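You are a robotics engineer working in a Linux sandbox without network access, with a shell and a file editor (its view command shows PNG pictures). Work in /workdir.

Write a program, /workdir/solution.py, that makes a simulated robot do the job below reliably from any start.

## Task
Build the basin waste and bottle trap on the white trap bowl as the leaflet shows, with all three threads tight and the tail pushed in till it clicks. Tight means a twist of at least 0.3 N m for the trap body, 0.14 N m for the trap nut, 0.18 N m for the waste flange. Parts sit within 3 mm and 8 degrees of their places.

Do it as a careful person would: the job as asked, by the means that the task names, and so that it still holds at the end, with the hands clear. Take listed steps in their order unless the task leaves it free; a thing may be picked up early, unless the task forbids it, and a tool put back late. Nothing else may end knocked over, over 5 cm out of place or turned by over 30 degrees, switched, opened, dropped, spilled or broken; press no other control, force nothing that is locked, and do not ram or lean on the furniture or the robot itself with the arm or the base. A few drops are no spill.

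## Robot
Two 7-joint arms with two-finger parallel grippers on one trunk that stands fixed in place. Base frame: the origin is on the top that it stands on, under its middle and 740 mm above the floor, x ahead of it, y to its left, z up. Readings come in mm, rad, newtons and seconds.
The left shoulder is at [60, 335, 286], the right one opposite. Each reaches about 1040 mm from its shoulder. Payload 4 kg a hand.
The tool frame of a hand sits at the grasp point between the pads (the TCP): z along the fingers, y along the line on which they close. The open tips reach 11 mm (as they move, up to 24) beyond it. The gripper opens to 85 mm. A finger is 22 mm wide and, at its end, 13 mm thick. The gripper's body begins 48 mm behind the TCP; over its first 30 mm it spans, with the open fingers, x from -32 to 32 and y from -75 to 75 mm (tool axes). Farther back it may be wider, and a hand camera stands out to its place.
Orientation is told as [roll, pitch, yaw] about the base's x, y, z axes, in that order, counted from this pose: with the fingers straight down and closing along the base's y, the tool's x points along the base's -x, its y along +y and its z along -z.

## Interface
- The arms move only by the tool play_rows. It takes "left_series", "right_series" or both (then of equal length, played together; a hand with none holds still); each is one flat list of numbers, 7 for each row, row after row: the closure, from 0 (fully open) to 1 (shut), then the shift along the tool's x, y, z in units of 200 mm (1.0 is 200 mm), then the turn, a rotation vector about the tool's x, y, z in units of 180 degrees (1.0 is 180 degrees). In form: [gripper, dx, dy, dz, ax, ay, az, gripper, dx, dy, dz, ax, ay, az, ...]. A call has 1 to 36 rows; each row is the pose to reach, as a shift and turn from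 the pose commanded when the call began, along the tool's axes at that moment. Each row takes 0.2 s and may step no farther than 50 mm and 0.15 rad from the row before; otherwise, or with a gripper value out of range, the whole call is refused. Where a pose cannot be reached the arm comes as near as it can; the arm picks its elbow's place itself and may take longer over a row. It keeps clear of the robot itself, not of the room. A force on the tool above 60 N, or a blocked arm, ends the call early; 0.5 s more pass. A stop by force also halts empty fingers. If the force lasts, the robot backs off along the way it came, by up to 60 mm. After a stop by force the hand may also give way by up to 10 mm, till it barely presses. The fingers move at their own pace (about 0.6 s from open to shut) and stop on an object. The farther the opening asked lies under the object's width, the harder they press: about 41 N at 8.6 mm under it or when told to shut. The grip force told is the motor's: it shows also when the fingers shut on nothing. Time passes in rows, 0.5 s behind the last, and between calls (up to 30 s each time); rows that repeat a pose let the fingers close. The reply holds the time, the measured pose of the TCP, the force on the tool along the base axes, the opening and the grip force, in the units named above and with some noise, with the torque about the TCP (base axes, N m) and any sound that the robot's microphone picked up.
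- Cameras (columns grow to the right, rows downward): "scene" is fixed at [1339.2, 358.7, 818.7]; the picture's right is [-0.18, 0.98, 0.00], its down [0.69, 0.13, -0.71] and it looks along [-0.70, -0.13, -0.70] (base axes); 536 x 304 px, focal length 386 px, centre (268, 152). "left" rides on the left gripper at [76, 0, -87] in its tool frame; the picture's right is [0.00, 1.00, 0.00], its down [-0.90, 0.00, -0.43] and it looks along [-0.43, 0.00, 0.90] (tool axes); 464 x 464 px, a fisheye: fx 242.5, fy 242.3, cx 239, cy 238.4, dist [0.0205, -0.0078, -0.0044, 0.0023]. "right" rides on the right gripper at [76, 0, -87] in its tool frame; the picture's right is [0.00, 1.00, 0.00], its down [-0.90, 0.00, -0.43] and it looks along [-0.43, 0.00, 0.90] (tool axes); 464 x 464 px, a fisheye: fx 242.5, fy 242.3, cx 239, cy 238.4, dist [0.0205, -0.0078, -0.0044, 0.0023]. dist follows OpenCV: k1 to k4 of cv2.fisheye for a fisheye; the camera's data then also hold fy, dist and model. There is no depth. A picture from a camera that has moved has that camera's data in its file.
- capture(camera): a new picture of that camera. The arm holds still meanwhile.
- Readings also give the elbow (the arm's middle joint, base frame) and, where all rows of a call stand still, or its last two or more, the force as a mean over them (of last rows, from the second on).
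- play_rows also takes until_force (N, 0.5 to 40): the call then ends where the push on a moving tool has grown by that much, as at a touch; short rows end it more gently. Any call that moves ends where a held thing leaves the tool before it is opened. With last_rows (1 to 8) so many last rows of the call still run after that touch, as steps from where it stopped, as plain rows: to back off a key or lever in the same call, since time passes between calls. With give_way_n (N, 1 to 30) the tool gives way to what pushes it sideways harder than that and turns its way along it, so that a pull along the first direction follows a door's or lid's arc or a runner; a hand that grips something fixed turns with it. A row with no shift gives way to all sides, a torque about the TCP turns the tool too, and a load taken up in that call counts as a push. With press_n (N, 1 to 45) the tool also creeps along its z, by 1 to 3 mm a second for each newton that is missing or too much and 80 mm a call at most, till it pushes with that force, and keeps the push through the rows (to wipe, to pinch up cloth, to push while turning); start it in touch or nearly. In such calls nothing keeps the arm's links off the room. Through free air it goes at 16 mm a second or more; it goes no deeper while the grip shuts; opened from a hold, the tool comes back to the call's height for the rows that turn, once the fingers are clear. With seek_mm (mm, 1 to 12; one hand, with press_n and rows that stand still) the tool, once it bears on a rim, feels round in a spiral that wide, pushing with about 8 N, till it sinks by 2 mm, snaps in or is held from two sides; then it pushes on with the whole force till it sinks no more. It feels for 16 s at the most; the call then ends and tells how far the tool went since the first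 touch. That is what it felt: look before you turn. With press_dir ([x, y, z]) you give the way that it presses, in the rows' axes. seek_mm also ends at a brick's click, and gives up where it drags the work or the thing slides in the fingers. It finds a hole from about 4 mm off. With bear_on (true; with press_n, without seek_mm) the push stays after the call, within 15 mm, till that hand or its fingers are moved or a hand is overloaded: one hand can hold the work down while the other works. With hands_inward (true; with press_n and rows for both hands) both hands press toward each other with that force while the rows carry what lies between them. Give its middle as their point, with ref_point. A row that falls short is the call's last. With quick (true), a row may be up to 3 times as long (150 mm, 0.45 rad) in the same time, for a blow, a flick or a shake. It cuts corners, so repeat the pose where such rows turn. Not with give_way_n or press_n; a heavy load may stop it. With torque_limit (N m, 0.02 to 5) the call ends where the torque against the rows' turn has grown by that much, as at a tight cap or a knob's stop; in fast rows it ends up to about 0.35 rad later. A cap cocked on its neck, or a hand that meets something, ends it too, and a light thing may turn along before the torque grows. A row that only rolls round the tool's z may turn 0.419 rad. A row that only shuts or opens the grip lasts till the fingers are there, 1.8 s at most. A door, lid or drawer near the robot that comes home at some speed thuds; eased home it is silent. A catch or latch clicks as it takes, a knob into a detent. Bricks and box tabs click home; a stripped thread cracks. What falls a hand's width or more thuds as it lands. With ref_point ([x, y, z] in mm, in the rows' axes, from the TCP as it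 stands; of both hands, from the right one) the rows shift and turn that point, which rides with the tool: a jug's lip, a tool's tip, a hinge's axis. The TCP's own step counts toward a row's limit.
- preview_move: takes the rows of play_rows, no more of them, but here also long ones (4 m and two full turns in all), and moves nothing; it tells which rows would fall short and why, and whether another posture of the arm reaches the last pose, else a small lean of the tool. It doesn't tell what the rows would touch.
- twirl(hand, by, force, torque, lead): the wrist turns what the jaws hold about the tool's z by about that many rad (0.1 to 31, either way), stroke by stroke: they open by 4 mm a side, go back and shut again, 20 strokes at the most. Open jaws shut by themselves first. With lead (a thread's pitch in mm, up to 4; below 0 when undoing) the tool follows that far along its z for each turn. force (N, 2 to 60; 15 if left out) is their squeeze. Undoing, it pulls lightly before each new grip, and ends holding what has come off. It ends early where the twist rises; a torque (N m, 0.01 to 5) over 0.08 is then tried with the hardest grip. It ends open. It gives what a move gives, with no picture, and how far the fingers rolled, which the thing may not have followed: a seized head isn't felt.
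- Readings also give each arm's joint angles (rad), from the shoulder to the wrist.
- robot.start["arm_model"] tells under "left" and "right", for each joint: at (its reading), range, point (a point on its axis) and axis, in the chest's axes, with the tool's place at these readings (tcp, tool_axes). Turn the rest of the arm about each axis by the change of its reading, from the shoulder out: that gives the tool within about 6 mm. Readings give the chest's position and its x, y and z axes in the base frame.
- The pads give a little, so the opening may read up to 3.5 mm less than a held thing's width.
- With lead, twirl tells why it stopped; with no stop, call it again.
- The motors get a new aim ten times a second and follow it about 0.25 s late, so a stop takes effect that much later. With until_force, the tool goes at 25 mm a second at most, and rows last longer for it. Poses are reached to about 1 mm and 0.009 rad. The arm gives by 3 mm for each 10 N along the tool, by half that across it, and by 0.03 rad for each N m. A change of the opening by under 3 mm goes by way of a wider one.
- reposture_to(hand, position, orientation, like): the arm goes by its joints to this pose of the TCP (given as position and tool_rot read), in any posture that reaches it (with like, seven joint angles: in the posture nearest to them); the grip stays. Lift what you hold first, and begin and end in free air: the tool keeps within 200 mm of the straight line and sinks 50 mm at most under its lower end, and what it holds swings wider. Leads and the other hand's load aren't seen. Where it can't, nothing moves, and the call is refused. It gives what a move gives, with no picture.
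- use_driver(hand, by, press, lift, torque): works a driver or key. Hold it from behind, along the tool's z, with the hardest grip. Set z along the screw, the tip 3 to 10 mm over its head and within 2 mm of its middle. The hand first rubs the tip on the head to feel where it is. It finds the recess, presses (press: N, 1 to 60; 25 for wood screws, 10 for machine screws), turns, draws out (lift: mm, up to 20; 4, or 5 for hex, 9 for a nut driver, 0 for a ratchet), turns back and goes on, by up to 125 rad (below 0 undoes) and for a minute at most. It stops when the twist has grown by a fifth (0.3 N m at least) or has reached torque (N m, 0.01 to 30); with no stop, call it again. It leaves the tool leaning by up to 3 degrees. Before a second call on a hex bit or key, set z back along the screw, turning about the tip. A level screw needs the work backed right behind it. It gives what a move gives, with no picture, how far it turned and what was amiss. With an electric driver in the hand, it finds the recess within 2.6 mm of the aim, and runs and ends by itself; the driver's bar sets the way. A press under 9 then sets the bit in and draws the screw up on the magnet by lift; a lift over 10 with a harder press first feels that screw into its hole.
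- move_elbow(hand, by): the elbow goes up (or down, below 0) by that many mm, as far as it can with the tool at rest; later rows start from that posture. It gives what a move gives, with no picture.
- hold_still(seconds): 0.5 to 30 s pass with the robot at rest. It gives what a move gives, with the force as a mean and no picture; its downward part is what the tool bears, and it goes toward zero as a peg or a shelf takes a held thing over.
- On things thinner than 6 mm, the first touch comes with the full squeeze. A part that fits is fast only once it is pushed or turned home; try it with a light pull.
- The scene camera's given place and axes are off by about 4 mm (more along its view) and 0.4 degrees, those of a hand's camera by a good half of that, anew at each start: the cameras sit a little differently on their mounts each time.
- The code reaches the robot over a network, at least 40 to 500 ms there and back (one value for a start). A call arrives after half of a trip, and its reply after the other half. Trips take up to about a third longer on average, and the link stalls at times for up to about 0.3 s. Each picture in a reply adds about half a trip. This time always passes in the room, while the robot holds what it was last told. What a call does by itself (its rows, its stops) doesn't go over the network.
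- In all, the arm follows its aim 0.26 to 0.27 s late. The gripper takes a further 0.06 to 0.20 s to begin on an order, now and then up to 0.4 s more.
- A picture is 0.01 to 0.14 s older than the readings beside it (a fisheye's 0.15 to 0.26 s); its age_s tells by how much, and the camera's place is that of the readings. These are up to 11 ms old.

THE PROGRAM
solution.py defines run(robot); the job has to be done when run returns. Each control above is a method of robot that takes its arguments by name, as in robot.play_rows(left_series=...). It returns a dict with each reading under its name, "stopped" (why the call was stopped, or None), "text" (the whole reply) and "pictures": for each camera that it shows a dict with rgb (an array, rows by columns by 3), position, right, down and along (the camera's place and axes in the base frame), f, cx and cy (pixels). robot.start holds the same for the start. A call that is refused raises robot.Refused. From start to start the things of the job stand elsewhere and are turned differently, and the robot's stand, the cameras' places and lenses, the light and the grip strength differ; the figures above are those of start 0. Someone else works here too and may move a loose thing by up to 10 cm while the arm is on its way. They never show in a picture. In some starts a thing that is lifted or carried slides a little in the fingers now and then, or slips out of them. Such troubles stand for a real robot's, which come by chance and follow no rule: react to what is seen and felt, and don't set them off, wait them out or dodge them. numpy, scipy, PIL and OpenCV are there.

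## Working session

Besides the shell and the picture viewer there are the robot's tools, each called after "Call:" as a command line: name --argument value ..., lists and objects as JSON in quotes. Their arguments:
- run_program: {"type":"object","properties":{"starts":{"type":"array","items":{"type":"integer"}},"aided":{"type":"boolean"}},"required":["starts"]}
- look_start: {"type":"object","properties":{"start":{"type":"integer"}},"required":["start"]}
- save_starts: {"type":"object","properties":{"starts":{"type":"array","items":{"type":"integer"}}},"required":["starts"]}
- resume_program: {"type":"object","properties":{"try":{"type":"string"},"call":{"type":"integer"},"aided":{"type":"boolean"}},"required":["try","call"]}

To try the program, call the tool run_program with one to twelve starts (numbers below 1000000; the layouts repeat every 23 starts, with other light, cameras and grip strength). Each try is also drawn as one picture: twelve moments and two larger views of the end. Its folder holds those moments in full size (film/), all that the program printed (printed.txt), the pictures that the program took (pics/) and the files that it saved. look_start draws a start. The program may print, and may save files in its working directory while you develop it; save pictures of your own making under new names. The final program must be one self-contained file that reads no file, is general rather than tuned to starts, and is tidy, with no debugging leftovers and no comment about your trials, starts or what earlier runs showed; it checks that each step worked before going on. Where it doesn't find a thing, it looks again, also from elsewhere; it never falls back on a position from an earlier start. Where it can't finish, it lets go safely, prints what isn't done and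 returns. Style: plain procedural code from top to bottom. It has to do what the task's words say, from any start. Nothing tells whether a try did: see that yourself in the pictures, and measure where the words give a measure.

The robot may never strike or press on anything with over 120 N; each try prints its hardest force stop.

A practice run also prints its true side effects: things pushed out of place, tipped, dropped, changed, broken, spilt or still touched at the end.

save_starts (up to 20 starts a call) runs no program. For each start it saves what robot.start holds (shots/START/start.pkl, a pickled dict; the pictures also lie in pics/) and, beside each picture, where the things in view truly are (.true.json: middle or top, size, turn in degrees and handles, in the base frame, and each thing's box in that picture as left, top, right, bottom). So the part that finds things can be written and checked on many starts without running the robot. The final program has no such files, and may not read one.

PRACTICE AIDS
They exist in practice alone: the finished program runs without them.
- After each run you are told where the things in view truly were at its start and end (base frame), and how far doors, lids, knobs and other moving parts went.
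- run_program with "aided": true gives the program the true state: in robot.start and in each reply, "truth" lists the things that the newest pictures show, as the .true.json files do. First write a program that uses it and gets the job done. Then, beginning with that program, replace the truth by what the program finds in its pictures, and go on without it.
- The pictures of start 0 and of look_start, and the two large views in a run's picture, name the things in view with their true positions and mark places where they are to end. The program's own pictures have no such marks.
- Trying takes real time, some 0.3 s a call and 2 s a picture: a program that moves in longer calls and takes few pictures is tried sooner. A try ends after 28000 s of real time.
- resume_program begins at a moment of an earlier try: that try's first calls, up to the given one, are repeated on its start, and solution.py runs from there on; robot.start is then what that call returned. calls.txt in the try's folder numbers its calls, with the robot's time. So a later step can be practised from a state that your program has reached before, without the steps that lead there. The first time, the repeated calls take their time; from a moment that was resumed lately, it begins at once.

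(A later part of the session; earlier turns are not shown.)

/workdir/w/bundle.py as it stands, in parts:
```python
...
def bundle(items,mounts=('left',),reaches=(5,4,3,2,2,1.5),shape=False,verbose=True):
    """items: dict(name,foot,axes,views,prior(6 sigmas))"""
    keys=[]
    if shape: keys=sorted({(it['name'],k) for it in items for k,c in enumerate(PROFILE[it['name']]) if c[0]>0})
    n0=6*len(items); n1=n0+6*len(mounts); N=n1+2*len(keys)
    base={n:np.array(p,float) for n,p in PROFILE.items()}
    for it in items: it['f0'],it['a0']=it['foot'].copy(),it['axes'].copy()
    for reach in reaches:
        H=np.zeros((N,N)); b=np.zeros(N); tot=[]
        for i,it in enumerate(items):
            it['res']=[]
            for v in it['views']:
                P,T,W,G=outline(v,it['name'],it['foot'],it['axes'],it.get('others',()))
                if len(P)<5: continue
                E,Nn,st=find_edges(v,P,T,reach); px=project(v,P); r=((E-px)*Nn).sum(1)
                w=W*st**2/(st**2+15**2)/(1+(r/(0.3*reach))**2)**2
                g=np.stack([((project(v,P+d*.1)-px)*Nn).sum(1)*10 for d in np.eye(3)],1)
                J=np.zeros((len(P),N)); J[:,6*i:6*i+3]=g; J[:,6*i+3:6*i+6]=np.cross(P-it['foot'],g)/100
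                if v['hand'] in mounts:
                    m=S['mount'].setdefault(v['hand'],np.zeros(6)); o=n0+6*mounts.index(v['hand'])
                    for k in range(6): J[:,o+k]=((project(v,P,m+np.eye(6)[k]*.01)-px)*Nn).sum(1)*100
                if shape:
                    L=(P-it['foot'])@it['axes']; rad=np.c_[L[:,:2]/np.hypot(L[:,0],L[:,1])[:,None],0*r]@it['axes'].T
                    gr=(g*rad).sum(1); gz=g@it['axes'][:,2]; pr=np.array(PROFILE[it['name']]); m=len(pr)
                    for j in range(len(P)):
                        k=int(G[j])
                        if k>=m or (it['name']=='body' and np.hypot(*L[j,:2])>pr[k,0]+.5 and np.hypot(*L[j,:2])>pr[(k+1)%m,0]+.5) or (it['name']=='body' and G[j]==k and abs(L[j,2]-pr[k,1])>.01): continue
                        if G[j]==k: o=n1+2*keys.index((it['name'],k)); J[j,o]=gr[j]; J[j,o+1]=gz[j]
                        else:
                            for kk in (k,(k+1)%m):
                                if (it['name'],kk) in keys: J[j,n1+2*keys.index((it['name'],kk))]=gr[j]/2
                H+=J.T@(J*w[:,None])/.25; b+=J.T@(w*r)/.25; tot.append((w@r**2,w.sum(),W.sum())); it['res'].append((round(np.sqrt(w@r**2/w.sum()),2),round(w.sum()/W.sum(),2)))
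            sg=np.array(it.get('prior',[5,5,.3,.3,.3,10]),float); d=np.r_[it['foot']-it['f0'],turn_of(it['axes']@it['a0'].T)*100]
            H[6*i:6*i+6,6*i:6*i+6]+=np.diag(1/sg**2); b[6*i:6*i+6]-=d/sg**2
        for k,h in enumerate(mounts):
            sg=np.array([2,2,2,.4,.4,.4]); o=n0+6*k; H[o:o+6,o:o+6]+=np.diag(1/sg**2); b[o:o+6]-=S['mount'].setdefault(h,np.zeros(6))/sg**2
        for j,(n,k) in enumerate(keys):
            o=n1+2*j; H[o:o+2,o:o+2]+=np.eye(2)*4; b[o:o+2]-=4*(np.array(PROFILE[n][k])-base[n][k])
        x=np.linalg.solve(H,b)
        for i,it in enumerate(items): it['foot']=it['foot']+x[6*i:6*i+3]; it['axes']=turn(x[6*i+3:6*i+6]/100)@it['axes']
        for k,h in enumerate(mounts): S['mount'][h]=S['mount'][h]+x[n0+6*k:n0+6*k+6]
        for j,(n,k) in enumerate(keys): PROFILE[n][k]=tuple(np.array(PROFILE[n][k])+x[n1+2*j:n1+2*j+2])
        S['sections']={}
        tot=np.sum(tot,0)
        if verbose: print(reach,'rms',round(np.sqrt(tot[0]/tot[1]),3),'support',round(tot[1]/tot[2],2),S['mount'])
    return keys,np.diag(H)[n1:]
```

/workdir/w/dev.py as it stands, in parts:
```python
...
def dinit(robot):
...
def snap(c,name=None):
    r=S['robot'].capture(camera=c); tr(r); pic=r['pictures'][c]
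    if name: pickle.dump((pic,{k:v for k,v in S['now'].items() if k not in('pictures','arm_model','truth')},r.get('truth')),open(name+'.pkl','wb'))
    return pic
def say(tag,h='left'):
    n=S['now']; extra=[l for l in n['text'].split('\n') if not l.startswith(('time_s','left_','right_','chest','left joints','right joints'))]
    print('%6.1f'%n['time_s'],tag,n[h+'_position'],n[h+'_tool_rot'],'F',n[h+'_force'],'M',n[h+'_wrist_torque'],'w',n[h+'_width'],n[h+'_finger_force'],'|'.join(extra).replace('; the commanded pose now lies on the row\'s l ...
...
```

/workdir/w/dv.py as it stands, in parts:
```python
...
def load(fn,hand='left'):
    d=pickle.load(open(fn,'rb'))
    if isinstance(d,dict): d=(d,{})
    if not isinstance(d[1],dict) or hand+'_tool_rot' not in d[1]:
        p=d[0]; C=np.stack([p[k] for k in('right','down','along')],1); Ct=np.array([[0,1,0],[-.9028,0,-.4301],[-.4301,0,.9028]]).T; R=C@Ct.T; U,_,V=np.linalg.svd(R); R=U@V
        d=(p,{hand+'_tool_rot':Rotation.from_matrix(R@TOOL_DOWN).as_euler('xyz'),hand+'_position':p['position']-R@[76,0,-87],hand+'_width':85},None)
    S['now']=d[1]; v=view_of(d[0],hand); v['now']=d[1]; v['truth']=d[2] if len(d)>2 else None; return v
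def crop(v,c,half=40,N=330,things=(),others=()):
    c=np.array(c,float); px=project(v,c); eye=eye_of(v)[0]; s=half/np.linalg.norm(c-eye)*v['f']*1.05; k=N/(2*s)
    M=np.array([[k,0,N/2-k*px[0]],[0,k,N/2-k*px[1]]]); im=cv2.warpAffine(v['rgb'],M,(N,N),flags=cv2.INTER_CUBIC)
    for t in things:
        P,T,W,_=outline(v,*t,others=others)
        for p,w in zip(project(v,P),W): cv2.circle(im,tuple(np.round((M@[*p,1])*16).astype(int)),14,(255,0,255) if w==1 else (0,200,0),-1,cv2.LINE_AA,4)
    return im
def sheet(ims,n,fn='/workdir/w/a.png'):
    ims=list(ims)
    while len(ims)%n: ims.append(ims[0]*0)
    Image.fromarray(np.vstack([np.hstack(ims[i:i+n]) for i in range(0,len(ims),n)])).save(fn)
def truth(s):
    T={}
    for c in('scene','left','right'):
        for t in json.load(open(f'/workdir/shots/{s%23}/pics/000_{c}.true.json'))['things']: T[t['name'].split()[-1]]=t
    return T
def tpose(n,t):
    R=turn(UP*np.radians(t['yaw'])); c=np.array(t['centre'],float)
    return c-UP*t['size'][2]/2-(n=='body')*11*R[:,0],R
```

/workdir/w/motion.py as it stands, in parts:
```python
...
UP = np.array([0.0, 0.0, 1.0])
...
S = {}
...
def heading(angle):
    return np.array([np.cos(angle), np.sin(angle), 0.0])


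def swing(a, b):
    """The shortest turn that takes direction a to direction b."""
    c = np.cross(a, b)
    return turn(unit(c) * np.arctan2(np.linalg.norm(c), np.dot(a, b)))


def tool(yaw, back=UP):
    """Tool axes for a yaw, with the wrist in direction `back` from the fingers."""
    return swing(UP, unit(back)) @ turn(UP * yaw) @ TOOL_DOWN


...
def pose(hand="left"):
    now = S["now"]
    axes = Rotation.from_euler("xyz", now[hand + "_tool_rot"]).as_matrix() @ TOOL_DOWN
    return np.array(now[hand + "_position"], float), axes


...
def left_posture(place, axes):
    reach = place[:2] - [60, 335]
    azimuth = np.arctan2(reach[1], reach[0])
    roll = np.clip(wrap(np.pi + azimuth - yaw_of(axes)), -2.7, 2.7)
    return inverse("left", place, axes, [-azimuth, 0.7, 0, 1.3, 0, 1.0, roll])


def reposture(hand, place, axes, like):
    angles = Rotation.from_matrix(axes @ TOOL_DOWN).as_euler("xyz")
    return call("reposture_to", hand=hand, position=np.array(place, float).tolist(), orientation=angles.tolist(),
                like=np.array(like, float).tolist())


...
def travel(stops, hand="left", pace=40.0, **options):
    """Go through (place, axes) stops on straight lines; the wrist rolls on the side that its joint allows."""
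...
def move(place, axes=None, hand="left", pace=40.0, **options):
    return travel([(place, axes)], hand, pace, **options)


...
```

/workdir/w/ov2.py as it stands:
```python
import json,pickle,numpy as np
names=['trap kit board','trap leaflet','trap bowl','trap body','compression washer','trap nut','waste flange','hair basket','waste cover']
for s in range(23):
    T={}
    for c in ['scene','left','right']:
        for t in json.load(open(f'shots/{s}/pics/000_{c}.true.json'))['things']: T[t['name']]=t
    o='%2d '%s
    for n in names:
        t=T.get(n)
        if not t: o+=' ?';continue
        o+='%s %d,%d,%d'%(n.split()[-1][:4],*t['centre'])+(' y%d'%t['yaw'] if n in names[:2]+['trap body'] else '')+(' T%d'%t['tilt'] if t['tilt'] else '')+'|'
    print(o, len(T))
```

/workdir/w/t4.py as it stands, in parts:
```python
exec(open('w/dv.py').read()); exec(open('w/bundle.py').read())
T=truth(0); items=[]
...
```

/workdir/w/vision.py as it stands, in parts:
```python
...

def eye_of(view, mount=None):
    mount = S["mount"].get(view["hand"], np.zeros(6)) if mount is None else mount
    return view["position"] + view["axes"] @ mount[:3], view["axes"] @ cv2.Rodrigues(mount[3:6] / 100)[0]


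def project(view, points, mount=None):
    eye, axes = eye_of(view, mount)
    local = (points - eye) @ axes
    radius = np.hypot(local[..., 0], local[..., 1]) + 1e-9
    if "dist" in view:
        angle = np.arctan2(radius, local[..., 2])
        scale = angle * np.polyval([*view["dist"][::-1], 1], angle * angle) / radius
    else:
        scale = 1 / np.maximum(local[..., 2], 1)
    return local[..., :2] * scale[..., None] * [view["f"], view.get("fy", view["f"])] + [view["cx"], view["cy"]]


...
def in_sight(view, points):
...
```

```bash
cd /workdir && python3 - <<'E'
s=open('w/vision.py').read()
s=s.replace('''def eye_of(view, mount=None):
    mount = S["mount"].get(view["hand"], np.zeros(6)) if mount is None else mount
''','''def eye_of(view, mount=None):
    mount = S["mount"].get(view["hand"], np.zeros(8)) if mount is None else mount
''')
s=s.replace('''    eye, axes = eye_of(view, mount)
    local = (points - eye) @ axes
''','''    mount = S["mount"].get(view["hand"], np.zeros(8)) if mount is None else mount
    eye, axes = eye_of(view, mount)
    local = (points - eye) @ axes
''')
s=s.replace('''scale = angle * np.polyval([*view["dist"][::-1], 1], angle * angle) / radius''','''scale = angle * (np.polyval([*view["dist"][::-1], 1], angle * angle) + mount[6] / 100 + mount[7] / 100 * angle * angle) / radius''')
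open('w/vision.py','w').write(s)
s=open('w/bundle.py').read()
s=s.replace("n1=n0+6*len(mounts)","n1=n0+8*len(mounts)").replace("np.zeros(6)","np.zeros(8)").replace("o=n0+6*mounts.index","o=n0+8*mounts.index").replace("for k in range(6): J[:,o+k]=((project(v,P,m+np.eye(6)[k]","for k in range(8): J[:,o+k]=((project(v,P,m+np.eye(8)[k]")
s=s.replace("sg=np.array([2,2,2,.4,.4,.4]); o=n0+6*k; H[o:o+6,o:o+6]+=np.diag(1/sg**2); b[o:o+6]","sg=np.array(SG); o=n0+8*k; H[o:o+8,o:o+8]+=np.diag(1/sg**2); b[o:o+8]").replace("x[n0+6*k:n0+6*k+6]","x[n0+8*k:n0+8*k+8]")
s="SG=[2,2,3,.4,.4,.4,2,1]\n"+s
open('w/bundle.py','w').write(s)
E
cat > w/t5.py <<'E'
exec(open('w/dv.py').read()); exec(open('w/bundle.py').read())
T=truth(0); items=[]
N='bowl seal tube body nut tail gasket flange basket cover'.split()
allv=[load(f'runs/006_start0/{n}{k}.pkl') for n in N+['washer'] for k in (0,1)]
S['mount']['left']=np.array([ 0.7 , -0.09,  6.79,  0.17,  0.4 ,  0.05,0,0])
for n in N:
    f,R=tpose(n,T[n]); f[2]=T[n]['foot_top_z'][0]
    vs=[v for v in allv if in_sight(v,f[None]+UP*10)[0] and np.linalg.norm(v['position']-f)<400]
    items.append(dict(name=n,foot=f,axes=R,views=vs,prior=[.3,.3,.05,.1,.1,10])); print(n,len(vs))
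keys,h=bundle(items,reaches=(5,4,4,4,3,3,3,2.5,2.5,2.5,2.5,2.5),shape=True)
for n in PROFILE: print(n,[tuple(round(float(x),1) for x in c) for c in PROFILE[n]])
for it in items:
    print(it['name'],it['foot']-it['f0'],np.array(it['res']).ravel())
E
python3 w/t5.py; cat start0/pics/000_left.json
```

```text
bowl 7
seal 10
tube 9
body 10
nut 9
tail 11
gasket 10
flange 10
basket 7
cover 14
5 rms 0.978 support 0.32 {'left': array([ 0.68, -0.22,  7.19,  0.11,  0.3 ,  0.1 , -0.38,  0.1 ])}
4 rms 0.672 support 0.39 {'left': array([ 0.69, -0.32,  7.  ,  0.07,  0.24,  0.15, -0.44,  0.09])}
4 rms 0.566 support 0.48 {'left': array([ 0.65, -0.46,  6.49,  0.01,  0.26,  0.2 , -0.33,  0.03])}
4 rms 0.499 support 0.53 {'left': array([ 0.58, -0.59,  5.94, -0.04,  0.3 ,  0.24, -0.16, -0.03])}
3 rms 0.381 support 0.52 {'left': array([ 0.53, -0.66,  5.59, -0.07,  0.33,  0.26, -0.06, -0.06])}
3 rms 0.36 support 0.54 {'left': array([ 0.51, -0.7 ,  5.36, -0.09,  0.34,  0.27,  0.03, -0.1 ])}
3 rms 0.349 support 0.55 {'left': array([ 0.48, -0.74,  5.22, -0.12,  0.36,  0.27,  0.09, -0.14])}
2.5 rms 0.308 support 0.52 {'left': array([ 0.45, -0.79,  5.21, -0.14,  0.37,  0.28,  0.11, -0.16])}
2.5 rms 0.305 support 0.52 {'left': array([ 0.43, -0.8 ,  5.2 , -0.14,  0.37,  0.28,  0.12, -0.17])}
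2.5 rms 0.305 support 0.52 {'left': array([ 0.42, -0.82,  5.2 , -0.15,  0.38,  0.28,  0.12, -0.18])}
2.5 rms 0.304 support 0.53 {'left': array([ 0.42, -0.82,  5.19, -0.15,  0.38,  0.28,  0.13, -0.18])}
2.5 rms 0.303 support 0.53 {'left': array([ 0.41, -0.83,  5.19, -0.15,  0.38,  0.28,  0.13, -0.18])}
bowl [(0.0, 0.0), (28.0, 0.6), (28.1, 45.3), (24.3, 45.6), (24.5, 59.4), (21.1, 59.8), (21.0, 4.0), (0.0, 4.0)]
seal [(23.6, 2.0), (27.8, 0.2), (27.8, 3.2), (23.7, 2.0)]
tube [(12.4, 0.0), (14.1, 0.5), (14.0, 90.1), (12.0, 89.5)]
body [(23.9, -0.1), (28.5, 0.2), (28.8, 13.4), (26.2, 14.1), (26.1, 58.8), (22.7, 61.9), (22.1, 77.3), (18.1, 76.7), (17.7, 54.0), (14.9, 54.0), (14.5, 45.8), (21.0, 44.0), (20.5, 13.9), (24.3, 14.0)]
outlet [(13.0, 18.0), (16.0, 18.0), (16.0, 40.0), (18.0, 40.0), (18.0, 50.0), (13.0, 50.0)]
washer [(15.5, 0.0), (17.0, 0.0), (19.0, 6.0), (19.0, 9.0), (15.5, 9.0)]
nut [(23.0, 0.5), (26.3, 0.3), (26.3, 20.1), (16.4, 20.5), (16.8, 18.5), (22.5, 17.0)]
tail [(13.3, -0.0), (15.9, 0.3), (16.5, 62.9), (26.9, 71.3), (27.1, 75.5), (18.7, 75.4), (18.0, 80.9), (16.1, 79.5), (16.7, 68.2), (13.1, 67.7)]
gasket [(17.7, 2.0), (26.8, 3.7), (26.9, 3.9), (19.6, 4.0)]
flange [(13.5, -0.8), (15.3, 1.0), (15.9, 11.0), (28.4, 14.4), (29.0, 16.7), (16.1, 16.2), (16.1, 15.2), (13.7, 13.9)]
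basket [(0.0, 0.0), (12.3, -0.3), (12.5, 17.5), (15.4, 16.9), (15.6, 17.8), (10.6, 18.0), (10.7, 2.0), (5.2, 2.0), (3.7, 41.2), (0.0, 42.0)]
cover [(4.5, 0.0), (7.7, -0.5), (7.3, 15.0), (23.3, 14.0), (24.0, 20.4), (0.0, 26.0), (0.0, 15.0), (4.5, 15.0)]
bowl [-0.26 -1.07 -0.01] [0.28 0.59 0.25 0.61 0.29 0.54 0.24 0.57 0.26 0.59 0.25 0.67 0.37 0.46]
seal [ 0.06 -1.55 -0.01] [0.34 0.57 0.24 0.71 0.38 0.49 0.36 0.59 0.4  0.52 0.3  0.63 0.28 0.65 0.26 0.71 0.27 0.66 0.23 0.74]
tube [ 0.22 -1.22  0.  ] [0.28 0.43 0.26 0.52 0.33 0.46 0.28 0.53 0.47 0.24 0.26 0.56 0.34 0.46 0.26 0.52 0.32 0.45]
body [-0.46 -1.28 -0.03] [0.31 0.49 0.22 0.66 0.33 0.44 0.43 0.32 0.35 0.35 0.43 0.27 0.37 0.33 0.31 0.4  0.26 0.6  0.23 0.56]
nut [-0.17 -1.4   0.01] [0.25 0.66 0.47 0.34 0.33 0.52 0.38 0.34 0.34 0.48 0.31 0.63 0.37 0.47 0.34 0.45 0.28 0.61]
tail [ 0.14 -0.56  0.  ] [0.19 0.7  0.24 0.59 0.21 0.7  0.29 0.49 0.26 0.44 0.33 0.38 0.24 0.66 0.45 0.3  0.46 0.35 0.26 0.6  0.4  0.34]
gasket [-0.33 -1.58  0.04] [0.26 0.74 0.27 0.69 0.26 0.72 0.36 0.58 0.23 0.72 0.22 0.77 0.28 0.66 0.26 0.59 0.21 0.79 0.26 0.68]
flange [-0.71 -1.37  0.01] [0.29 0.61 0.28 0.58 0.37 0.47 0.34 0.52 0.29 0.53 0.37 0.48 0.35 0.49 0.39 0.45 0.33 0.31 0.49 0.36]
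basket [-0.64 -1.34 -0.05] [0.26 0.55 0.22 0.57 0.3  0.52 0.27 0.51 0.26 0.57 0.34 0.52 0.27 0.51]
cover [-0.17 -1.2  -0.03] [0.31 0.56 0.37 0.41 0.24 0.58 0.21 0.68 0.25 0.62 0.31 0.44 0.29 0.53 0.25 0.6  0.26 0.61 0.28 0.45 0.28 0.4  0.32 0.42 0.14 0.75 0.33 0.49]
{"position": [323.6, 491.3, 412.2], "right": [-0.0022, 1.0, -0.0003], "down": [0.9031, 0.0022, 0.4293], "along": [0.4293, 0.0007, -0.9031], "f": 242.5, "cx": 239.0, "cy": 238.4, "fy": 242.3, "dist": [0.0205, -0.0078, -0.0044, 0.0023], "model": "fisheye", "age_s": 0.217}
```

```bash
cd /workdir && cat > w/t6.py <<'E'
exec(open('w/dv.py').read()); exec(open('w/bundle.py').read())
T=truth(0); items=[]
N='bowl seal tube body nut tail gasket flange basket cover'.split()
allv=[load(f'runs/006_start0/{n}{k}.pkl') for n in N+['washer'] for k in (0,1)]
S['mount']['left']=np.array([0.41, -0.83,  5.19, -0.15,  0.38,  0.28,  0.13, -0.18])
print(T['washer']); t=np.radians(31); c=np.array(T['washer']['centre'],float)
ims=[]
for az in (-45,):
    a=heading(np.radians(az))*np.sin(t)+UP*np.cos(t); f=c-a*4.5
    vs=[v for v in allv if in_sight(v,f[None]+UP*10)[0] and np.linalg.norm(v['position']-f)<400]
    it=dict(name='washer',foot=f,axes=swing(UP,a),views=vs,prior=[5,5,5,50,50,10])
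    bundle([it],mounts=(),reaches=(6,6,5,4,4,3,3),verbose=False); bundle([it],mounts=(),reaches=(3,)*8,shape=True,verbose=False)
    print(it['foot'],it['axes'][:,2],np.array(it['res']).ravel(),np.array(PROFILE['washer']))
    vs.sort(key=lambda v:np.linalg.norm(v['position']-f))
    for v in vs[:4]: ims.append(crop(v,it['foot']+UP*5,30,things=[(it['name'],it['foot'],it['axes'])]))
    for v in vs[:4]: ims.append(crop(v,it['foot']+UP*5,30))
sheet(ims,4)
E
python3 w/t6.py
```

```text
{'name': 'compression washer', 'centre': [528.0, 160.0, 13.0], 'size': [38.0, 38.0, 9.0], 'yaw': -110.0, 'tilt': 31, 'foot_top_z': [-4.0, 31.0], 'box': [471, 207, 488, 227]}
[526.12 161.72   9.17] [ 0.25 -0.47  0.85] [0.39 0.52 0.47 0.48 0.4  0.55 0.35 0.61 0.6  0.31 0.49 0.4  0.38 0.57] [[16.84 -0.39]
 [18.51  0.49]
 [18.86  7.14]
 [19.13  8.02]
 [16.56  8.85]]
```

View /workdir/w/a.png

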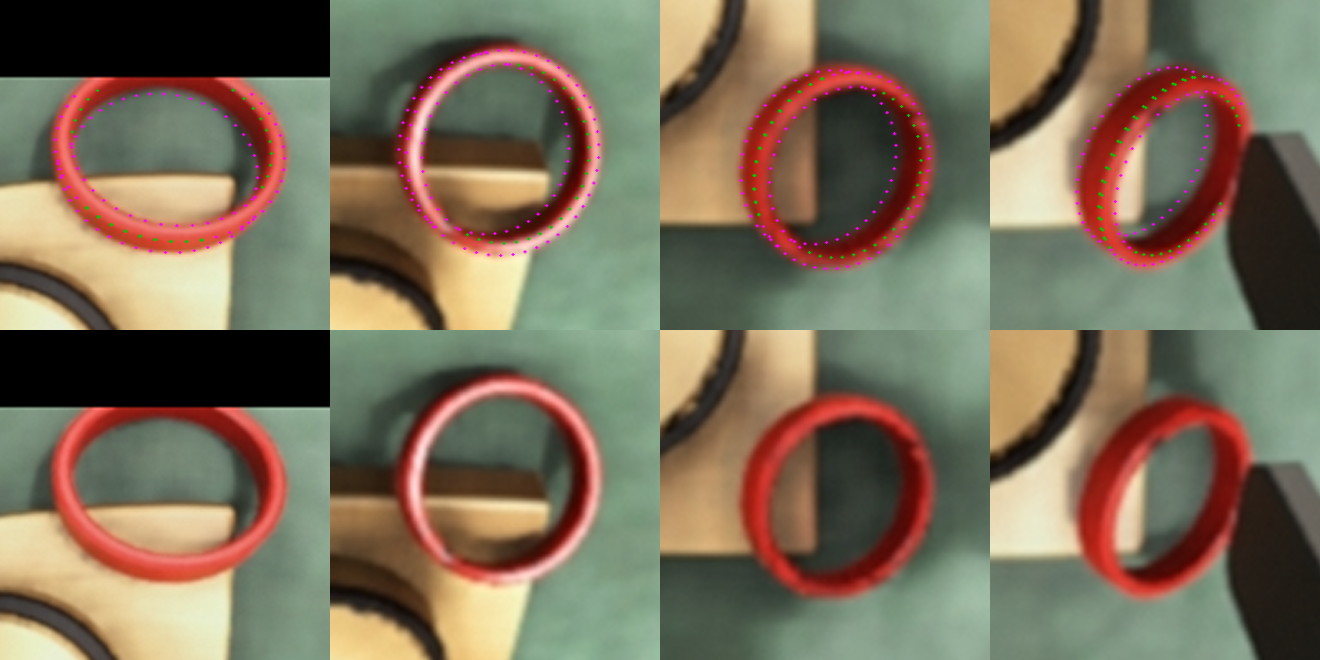

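```bash
cd /workdir && python3 w/ov2.py | cut -c1-230; python3 - <<'E'
import json
for s in (0,5,9,17):
    T={}
    for c in('scene','left','right'):
        for t in json.load(open(f'/workdir/shots/{s}/pics/000_{c}.true.json'))['things']: T[t['name']]=t
    print(s,[(k,t['centre'],t['size'],t['yaw'],t['foot_top_z']) for k,t in T.items() if not any(w in k for w in('bowl','tube','body','washer','nut','waste','gasket','basket'))])
import pickle
for s in range(23):
    d=pickle.load(open(f'/workdir/shots/{s}/start.pkl','rb')); print(s,d['left_position'],d['left_tool_rot'],d['right_position'],d['chest position'])
E
```

```text
 0 boar 550,356,16 y45|leaf 452,630,133 y42|bowl 863,496,30|body 685,270,39 y60|wash 528,160,13 T31|nut 437,251,25|flan 675,511,9|bask 726,603,21|cove 500,404,27| 13
 1 boar 550,356,16 y45|leaf 474,625,133 y42|bowl 870,527,30|body 644,541,45 y-57 T16|wash 486,165,12 T25|nut 645,212,11|flan 477,392,23|bask 736,588,21|cove 463,280,27| 13
 2 boar 550,356,16 y45|leaf 480,648,133 y48|bowl 878,479,30|body 478,386,53 y45|wash 352,336,13 T29|nut 415,213,11|flan 540,337,26|bask 611,218,21|cove 724,453,13| 13
 3 boar 550,356,16 y45|leaf 477,681,133 y53|bowl 703,592,30|body 459,152,39 y-29|wash 762,496,5|nut 693,252,11|flan 346,342,10 T6|bask 804,575,21|cove 622,551,13| 13
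 4 boar 550,356,16 y45|leaf 542,686,133 y46|bowl 836,551,30|body 499,390,53 y-115|wash 610,191,5|nut 574,281,25|flan 389,240,9|bask 684,278,21|cove 726,368,27| 13
 5 boar 550,356,16 y45|leaf 421,609,133 y42|bowl 774,480,30|body 470,154,39 y118|wash 493,462,19|nut 345,293,18 T17|flan 489,296,23|bask 741,304,21|cove 438,395,27| 13
 6 boar 550,356,16 y45|leaf 413,552,133 y43|bowl 690,254,30|body 687,521,39 y41|wash 506,428,19|nut 541,122,11|flan 399,187,9|bask 789,392,21|cove 497,345,27| 13
 7 boar 550,366,16 y44|leaf 488,651,133 y44|bowl 805,610,30|body 479,398,53 y44|wash 680,504,5|nut 369,247,11|flan 552,159,9|bask 755,446,21|cove 717,308,13| 13
 8 boar 550,356,16 y45|leaf 465,654,133 y45|bowl 658,573,30|body 542,113,39 y-40|wash 422,384,19|nut 355,255,11|flan 767,331,9|bask 798,461,21|cove 501,451,27| 13
 9 boar 550,356,16 y45|leaf 505,734,133 y42|bowl 767,472,30|body 507,428,53 y-77|wash 328,317,5|nut 596,168,11|flan 706,597,9|bask 427,201,21|cove 755,337,13| 13
10 boar 550,356,16 y45|leaf 485,634,133 y44|bowl 706,272,30|body 518,404,53 y167|wash 701,483,5|nut 349,375,11|flan 743,407,18 T43|bask 685,564,21|cove 336,269,13| 13
11 boar 545,346,16 y44|leaf 501,711,133 y49|bowl 821,517,30|body 474,378,53 y44|wash 460,136,5|nut 707,441,19 T20|flan 542,290,24 T5|bask 782,388,21|cove 638,581,13| 13
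12 boar 550,356,16 y45|leaf 542,687,133 y45|bowl 708,600,30|body 478,386,53 y45|wash 664,507,5|nut 360,269,11|flan 618,180,9|bask 736,425,21|cove 818,572,13| 13
13 boar 550,356,16 y45|leaf 415,603,133 y43|bowl 804,672,30|body 488,408,53 y-132|wash 699,457,13 T29|nut 364,247,11|flan 640,219,9|bask 493,142,21|cove 769,328,13| 13
14 boar 544,370,16 y43|leaf 480,706,133 y41|bowl 819,504,30|body 465,142,39 y-73|wash 455,282,19|nut 390,241,11|flan 513,393,24 T4|bask 721,518,21|cove 715,315,13| 13
15 boar 541,358,16 y47|leaf 501,726,133 y49|bowl 700,583,30|body 754,462,26 y-40 T94|wash 644,244,5|nut 457,379,25|flan 785,532,9|bask 693,282,21|cove 541,142,13| 13
16 boar 585,391,16 y45|leaf 486,712,133 y48|bowl 821,598,30|body 536,456,53 y-137|wash 729,609,5|nut 496,211,18 T16|flan 369,401,9|bask 451,250,21|cove 594,194,13| 13
17 boar 550,356,16 y45|leaf 419,607,133 y37|bowl 726,601,30|body 325,156,25 y-76 T93|wash 661,516,5|nut 521,388,25|flan 574,284,23|bask 830,504,21|cove 684,282,13| 13
18  ?leaf 486,648,133 y45|bowl 806,550,30|body 697,574,39 y-101|wash 558,155,5|nut 758,357,18 T17|flan 320,335,9|bask 625,202,21|cove 739,446,13| 12
19 boar 550,356,16 y45|leaf 421,648,133 y48|bowl 730,517,30|body 694,270,39 y-48|wash 661,590,5|nut 326,364,11|flan 540,337,26|bask 579,177,21|cove 742,329,13| 13
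20 boar 550,356,16 y45|leaf 482,672,133 y45|bowl 709,539,30|body 503,430,53 y22|wash 360,240,5|nut 583,281,25|flan 722,405,23|bask 734,299,21|cove 754,622,13| 13
21 boar 550,356,16 y45|leaf 444,611,133 y39|bowl 826,482,30|body 326,302,39 y147|wash 631,249,12 T25|nut 746,305,11|flan 549,130,9|bask 776,430,16 T82|cove 658,528,13| 13
22 boar 550,356,16 y45|leaf 472,685,133 y51|bowl 857,512,30|body 707,495,39 y60|wash 620,201,5|nut 427,168,11|flan 348,368,9|bask 687,260,21|cove 741,394,27| 13
0 [('trap leaflet', [452.0, 630.0, 133.0], [420.0, 193.0, 265.0], 42.0, [0.0, 265.0]), ('trap kit board', [550.0, 356.0, 16.0], [330.0, 235.0, 31.0], 45.0, [0.0, 31.0])]
5 [('trap leaflet', [421.0, 609.0, 133.0], [420.0, 193.0, 265.0], 42.0, [0.0, 265.0]), ('trap kit board', [550.0, 356.0, 16.0], [330.0, 235.0, 31.0], 45.0, [0.0, 31.0])]
9 [('trap leaflet', [505.0, 734.0, 133.0], [420.0, 193.0, 265.0], 42.0, [0.0, 265.0]), ('trap kit board', [550.0, 356.0, 16.0], [330.0, 235.0, 31.0], 45.0, [0.0, 31.0])]
17 [('trap leaflet', [419.0, 607.0, 133.0], [420.0, 193.0, 265.0], 37.0, [0.0, 265.0]), ('trap kit board', [550.0, 356.0, 16.0], [330.0, 235.0, 31.0], 45.0, [0.0, 31.0])]
0 [399.2, 492.6, 325.4] [0.0, 0.0, 0.0] [499.1, -334.7, 244.2] [-0.3, 0.3, 285.7]
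1 [386.4, 489.6, 348.0] [0.0, 0.0, 0.0] [498.8, -334.7, 244.3] [-0.2, 0.5, 285.7]
2 [479.9, 599.4, 284.1] [0.0, 0.0, 0.0] [498.7, -334.5, 244.2] [-0.3, 0.4, 285.7]
3 [448.5, 611.6, 289.4] [0.0, 0.0, 0.0] [499.1, -334.8, 244.3] [-0.3, 0.4, 285.9]
4 [424.4, 520.9, 290.5] [0.0, 0.0, 0.0] [498.8, -334.7, 244.1] [-0.2, 0.4, 285.8]
5 [470.0, 485.9, 280.8] [0.0, -0.002, 0.0] [499.1, -334.6, 244.1] [-0.2, 0.1, 285.9]
6 [384.2, 462.3, 323.0] [0.0, 0.0, 0.0] [498.9, -334.7, 244.2] [-0.3, 0.4, 285.9]
7 [379.8, 458.5, 350.5] [0.0, 0.0, 0.0] [499.0, -334.5, 244.1] [-0.1, 0.5, 285.8]
8 [405.7, 478.3, 288.3] [0.0, 0.0, 0.0] [498.8, -334.7, 244.4] [-0.3, 0.3, 285.8]
9 [415.6, 605.8, 293.6] [0.0, 0.0, 0.0] [498.8, -334.8, 244.2] [-0.2, 0.3, 285.8]
10 [393.8, 473.3, 340.3] [0.002, -0.002, 0.0] [498.9, -334.7, 244.3] [-0.1, 0.4, 285.8]
11 [459.7, 509.1, 345.3] [0.0, 0.0, 0.0] [499.3, -334.9, 244.5] [-0.2, 0.4, 286.0]
12 [464.4, 501.9, 286.3] [0.0, 0.0, 0.0] [498.7, -334.8, 244.3] [-0.1, 0.4, 285.7]
13 [443.7, 608.0, 281.2] [0.0, 0.0, 0.0] [498.7, -334.8, 244.1] [-0.1, 0.5, 285.7]
14 [402.7, 480.9, 314.7] [0.0, 0.0, 0.0] [498.8, -334.8, 315.1] [-0.3, 0.4, 285.8]
15 [404.1, 586.5, 357.1] [0.0, 0.0, 0.0] [499.1, -334.7, 244.2] [-0.2, 0.4, 285.9]
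16 [416.2, 566.2, 325.7] [0.0, 0.0, 0.0] [499.0, -334.8, 244.1] [-0.2, 0.4, 285.7]
17 [393.6, 423.0, 331.1] [0.0, -0.002, 0.0] [499.3, -334.8, 244.5] [-0.4, 0.2, 285.7]
18 [356.5, 544.4, 363.6] [0.0, 0.0, 0.0] [498.9, -334.6, 244.3] [-0.2, 0.6, 285.8]
19 [463.2, 506.8, 268.8] [0.0, 0.0, 0.0] [498.9, -334.7, 269.1] [-0.3, 0.4, 285.7]
20 [420.6, 561.4, 333.9] [0.0, 0.0, 0.0] [498.9, -334.6, 244.1] [-0.2, 0.4, 285.8]
21 [419.7, 464.9, 268.6] [0.0, 0.0, 0.0] [498.8, -334.8, 244.2] [-0.3, 0.3, 285.8]
22 [364.3, 547.6, 342.7] [0.0, 0.0, 0.0] [499.0, -334.8, 244.3] [-0.3, 0.5, 285.9]
```

View /workdir/start0/pics/000_scene.png

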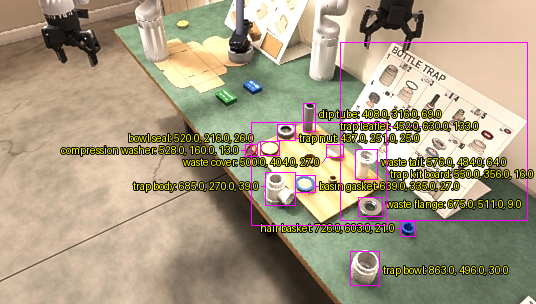

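```bash
cd /workdir && cat > w/t7.py <<'E'
exec(open('w/dv.py').read())
d=pickle.load(open('shots/0/start.pkl','rb')); S['chest']=np.array(d['chest position']); S['model']={h:{k:np.array(v) for k,v in d['arm_model'][h].items()} for h in('left','right')}
p0=d['pictures']['left']; Ct=np.array([[0,1,0],[-.9028,0,-.4301],[-.4301,0,.9028]]).T
V=[(430,340,250,135,0),(600,440,250,135,0),(730,540,230,135,.35),(760,540,230,215,.45),(640,380,230,225,.1),(640,260,230,300,0),(460,230,230,225,0),(420,70,230,225,0),(380,130,230,135,0)]
X,Y=np.meshgrid(np.arange(200,1050,10),np.arange(-150,850,10)); P=np.stack([X,Y,0*X+20],-1).reshape(-1,3).astype(float); cnt=0
for x,y,z,yaw,t in V:
    az=np.arctan2(y-335,x-60); R=tool(np.radians(yaw),UP*np.cos(t)-heading(az)*np.sin(t)); p=np.array([x,y,z],float); C=R@Ct
    q=left_posture(p,R); print(x,y,q)
    v=dict(p0,position=p+R@[76,0,-87],axes=C,image=p0['rgb'],hand='left',tool=(p,R),width=85)
    cnt=cnt+(in_sight(v,P)&(np.linalg.norm(P-v['position'],axis=1)<470))
im=cv2.applyColorMap((cnt.reshape(X.shape)*36).clip(0,255).astype(np.uint8),cv2.COLORMAP_JET)[...,::-1]; im=cv2.resize(im,None,fx=8,fy=8,interpolation=0)
for s in range(23):
    for n,t in truth(s).items():
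        c=t['centre']; cv2.circle(im,(int((c[0]-200)*.8),int((c[1]+150)*.8)),2,(0,0,0),-1)
cv2.line(im,(int((400-200)*.8),int((-105+150)*.8)),(int((1050-200)*.8),int((545+150)*.8)),(255,255,255))
sheet([im[::-1]],1)
E
python3 w/t7.py
```

```text
430 340 [-0.04  0.21 -0.01  1.81  0.    1.12  0.81]
600 440 [-0.2   0.62  0.    1.17 -0.    1.35  0.99]
730 540 [-0.31  0.76  0.    1.04 -0.01  0.99  1.09]
760 540 [-0.29  0.77  0.    1.06 -0.01  0.86 -0.31]
640 380 [-0.09  0.63 -0.    1.22 -0.    1.19 -0.7 ]
640 260 [ 0.12  0.72  0.    1.06 -0.    1.37 -2.21]
460 230 [ 0.23  0.32 -0.01  1.73  0.    1.09 -1.03]
420 70 [ 0.62  0.39 -0.01  1.62  0.    1.13 -1.41]
380 130 [ 0.54  0.25 -0.01  1.83  0.    1.06  0.23]
```

View /workdir/w/a.png

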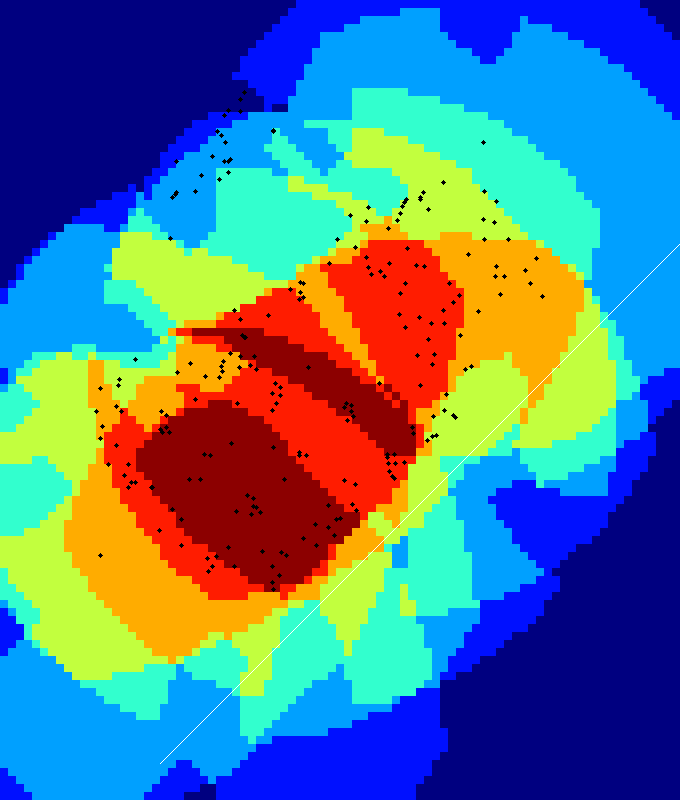

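```bash
cd /workdir && cat > w/aid.py <<'E'
V=[(430,340,250,135,0),(600,440,250,135,0),(730,540,230,135,.35),(760,540,230,215,.45),(640,380,230,225,.1),(640,260,230,300,0),(460,230,230,225,0),(420,70,230,225,0),(380,130,230,135,0)]
def run(robot):
    dinit(robot); p=pose()[0]
    travel([([p[0],p[1],max(p[2],330)],None),([480,330,330],None)]); p=np.array([480,330,300.]); R=tool(np.radians(135)); reposture('left',p,R,left_posture(p,R)); say('rep')
    for k,(x,y,z,yaw,t) in enumerate(V):
        az=np.arctan2(y-335,x-60); R=tool(np.radians(yaw),UP*np.cos(t)-heading(az)*np.sin(t))
        move([x,y,z],R); say('v'); snap('left','sv%d'%k)
    snap('scene','scene')
E
cat w/motion.py w/dev.py w/aid0.py w/aid.py > solution.py
```

```text
(no output)
```

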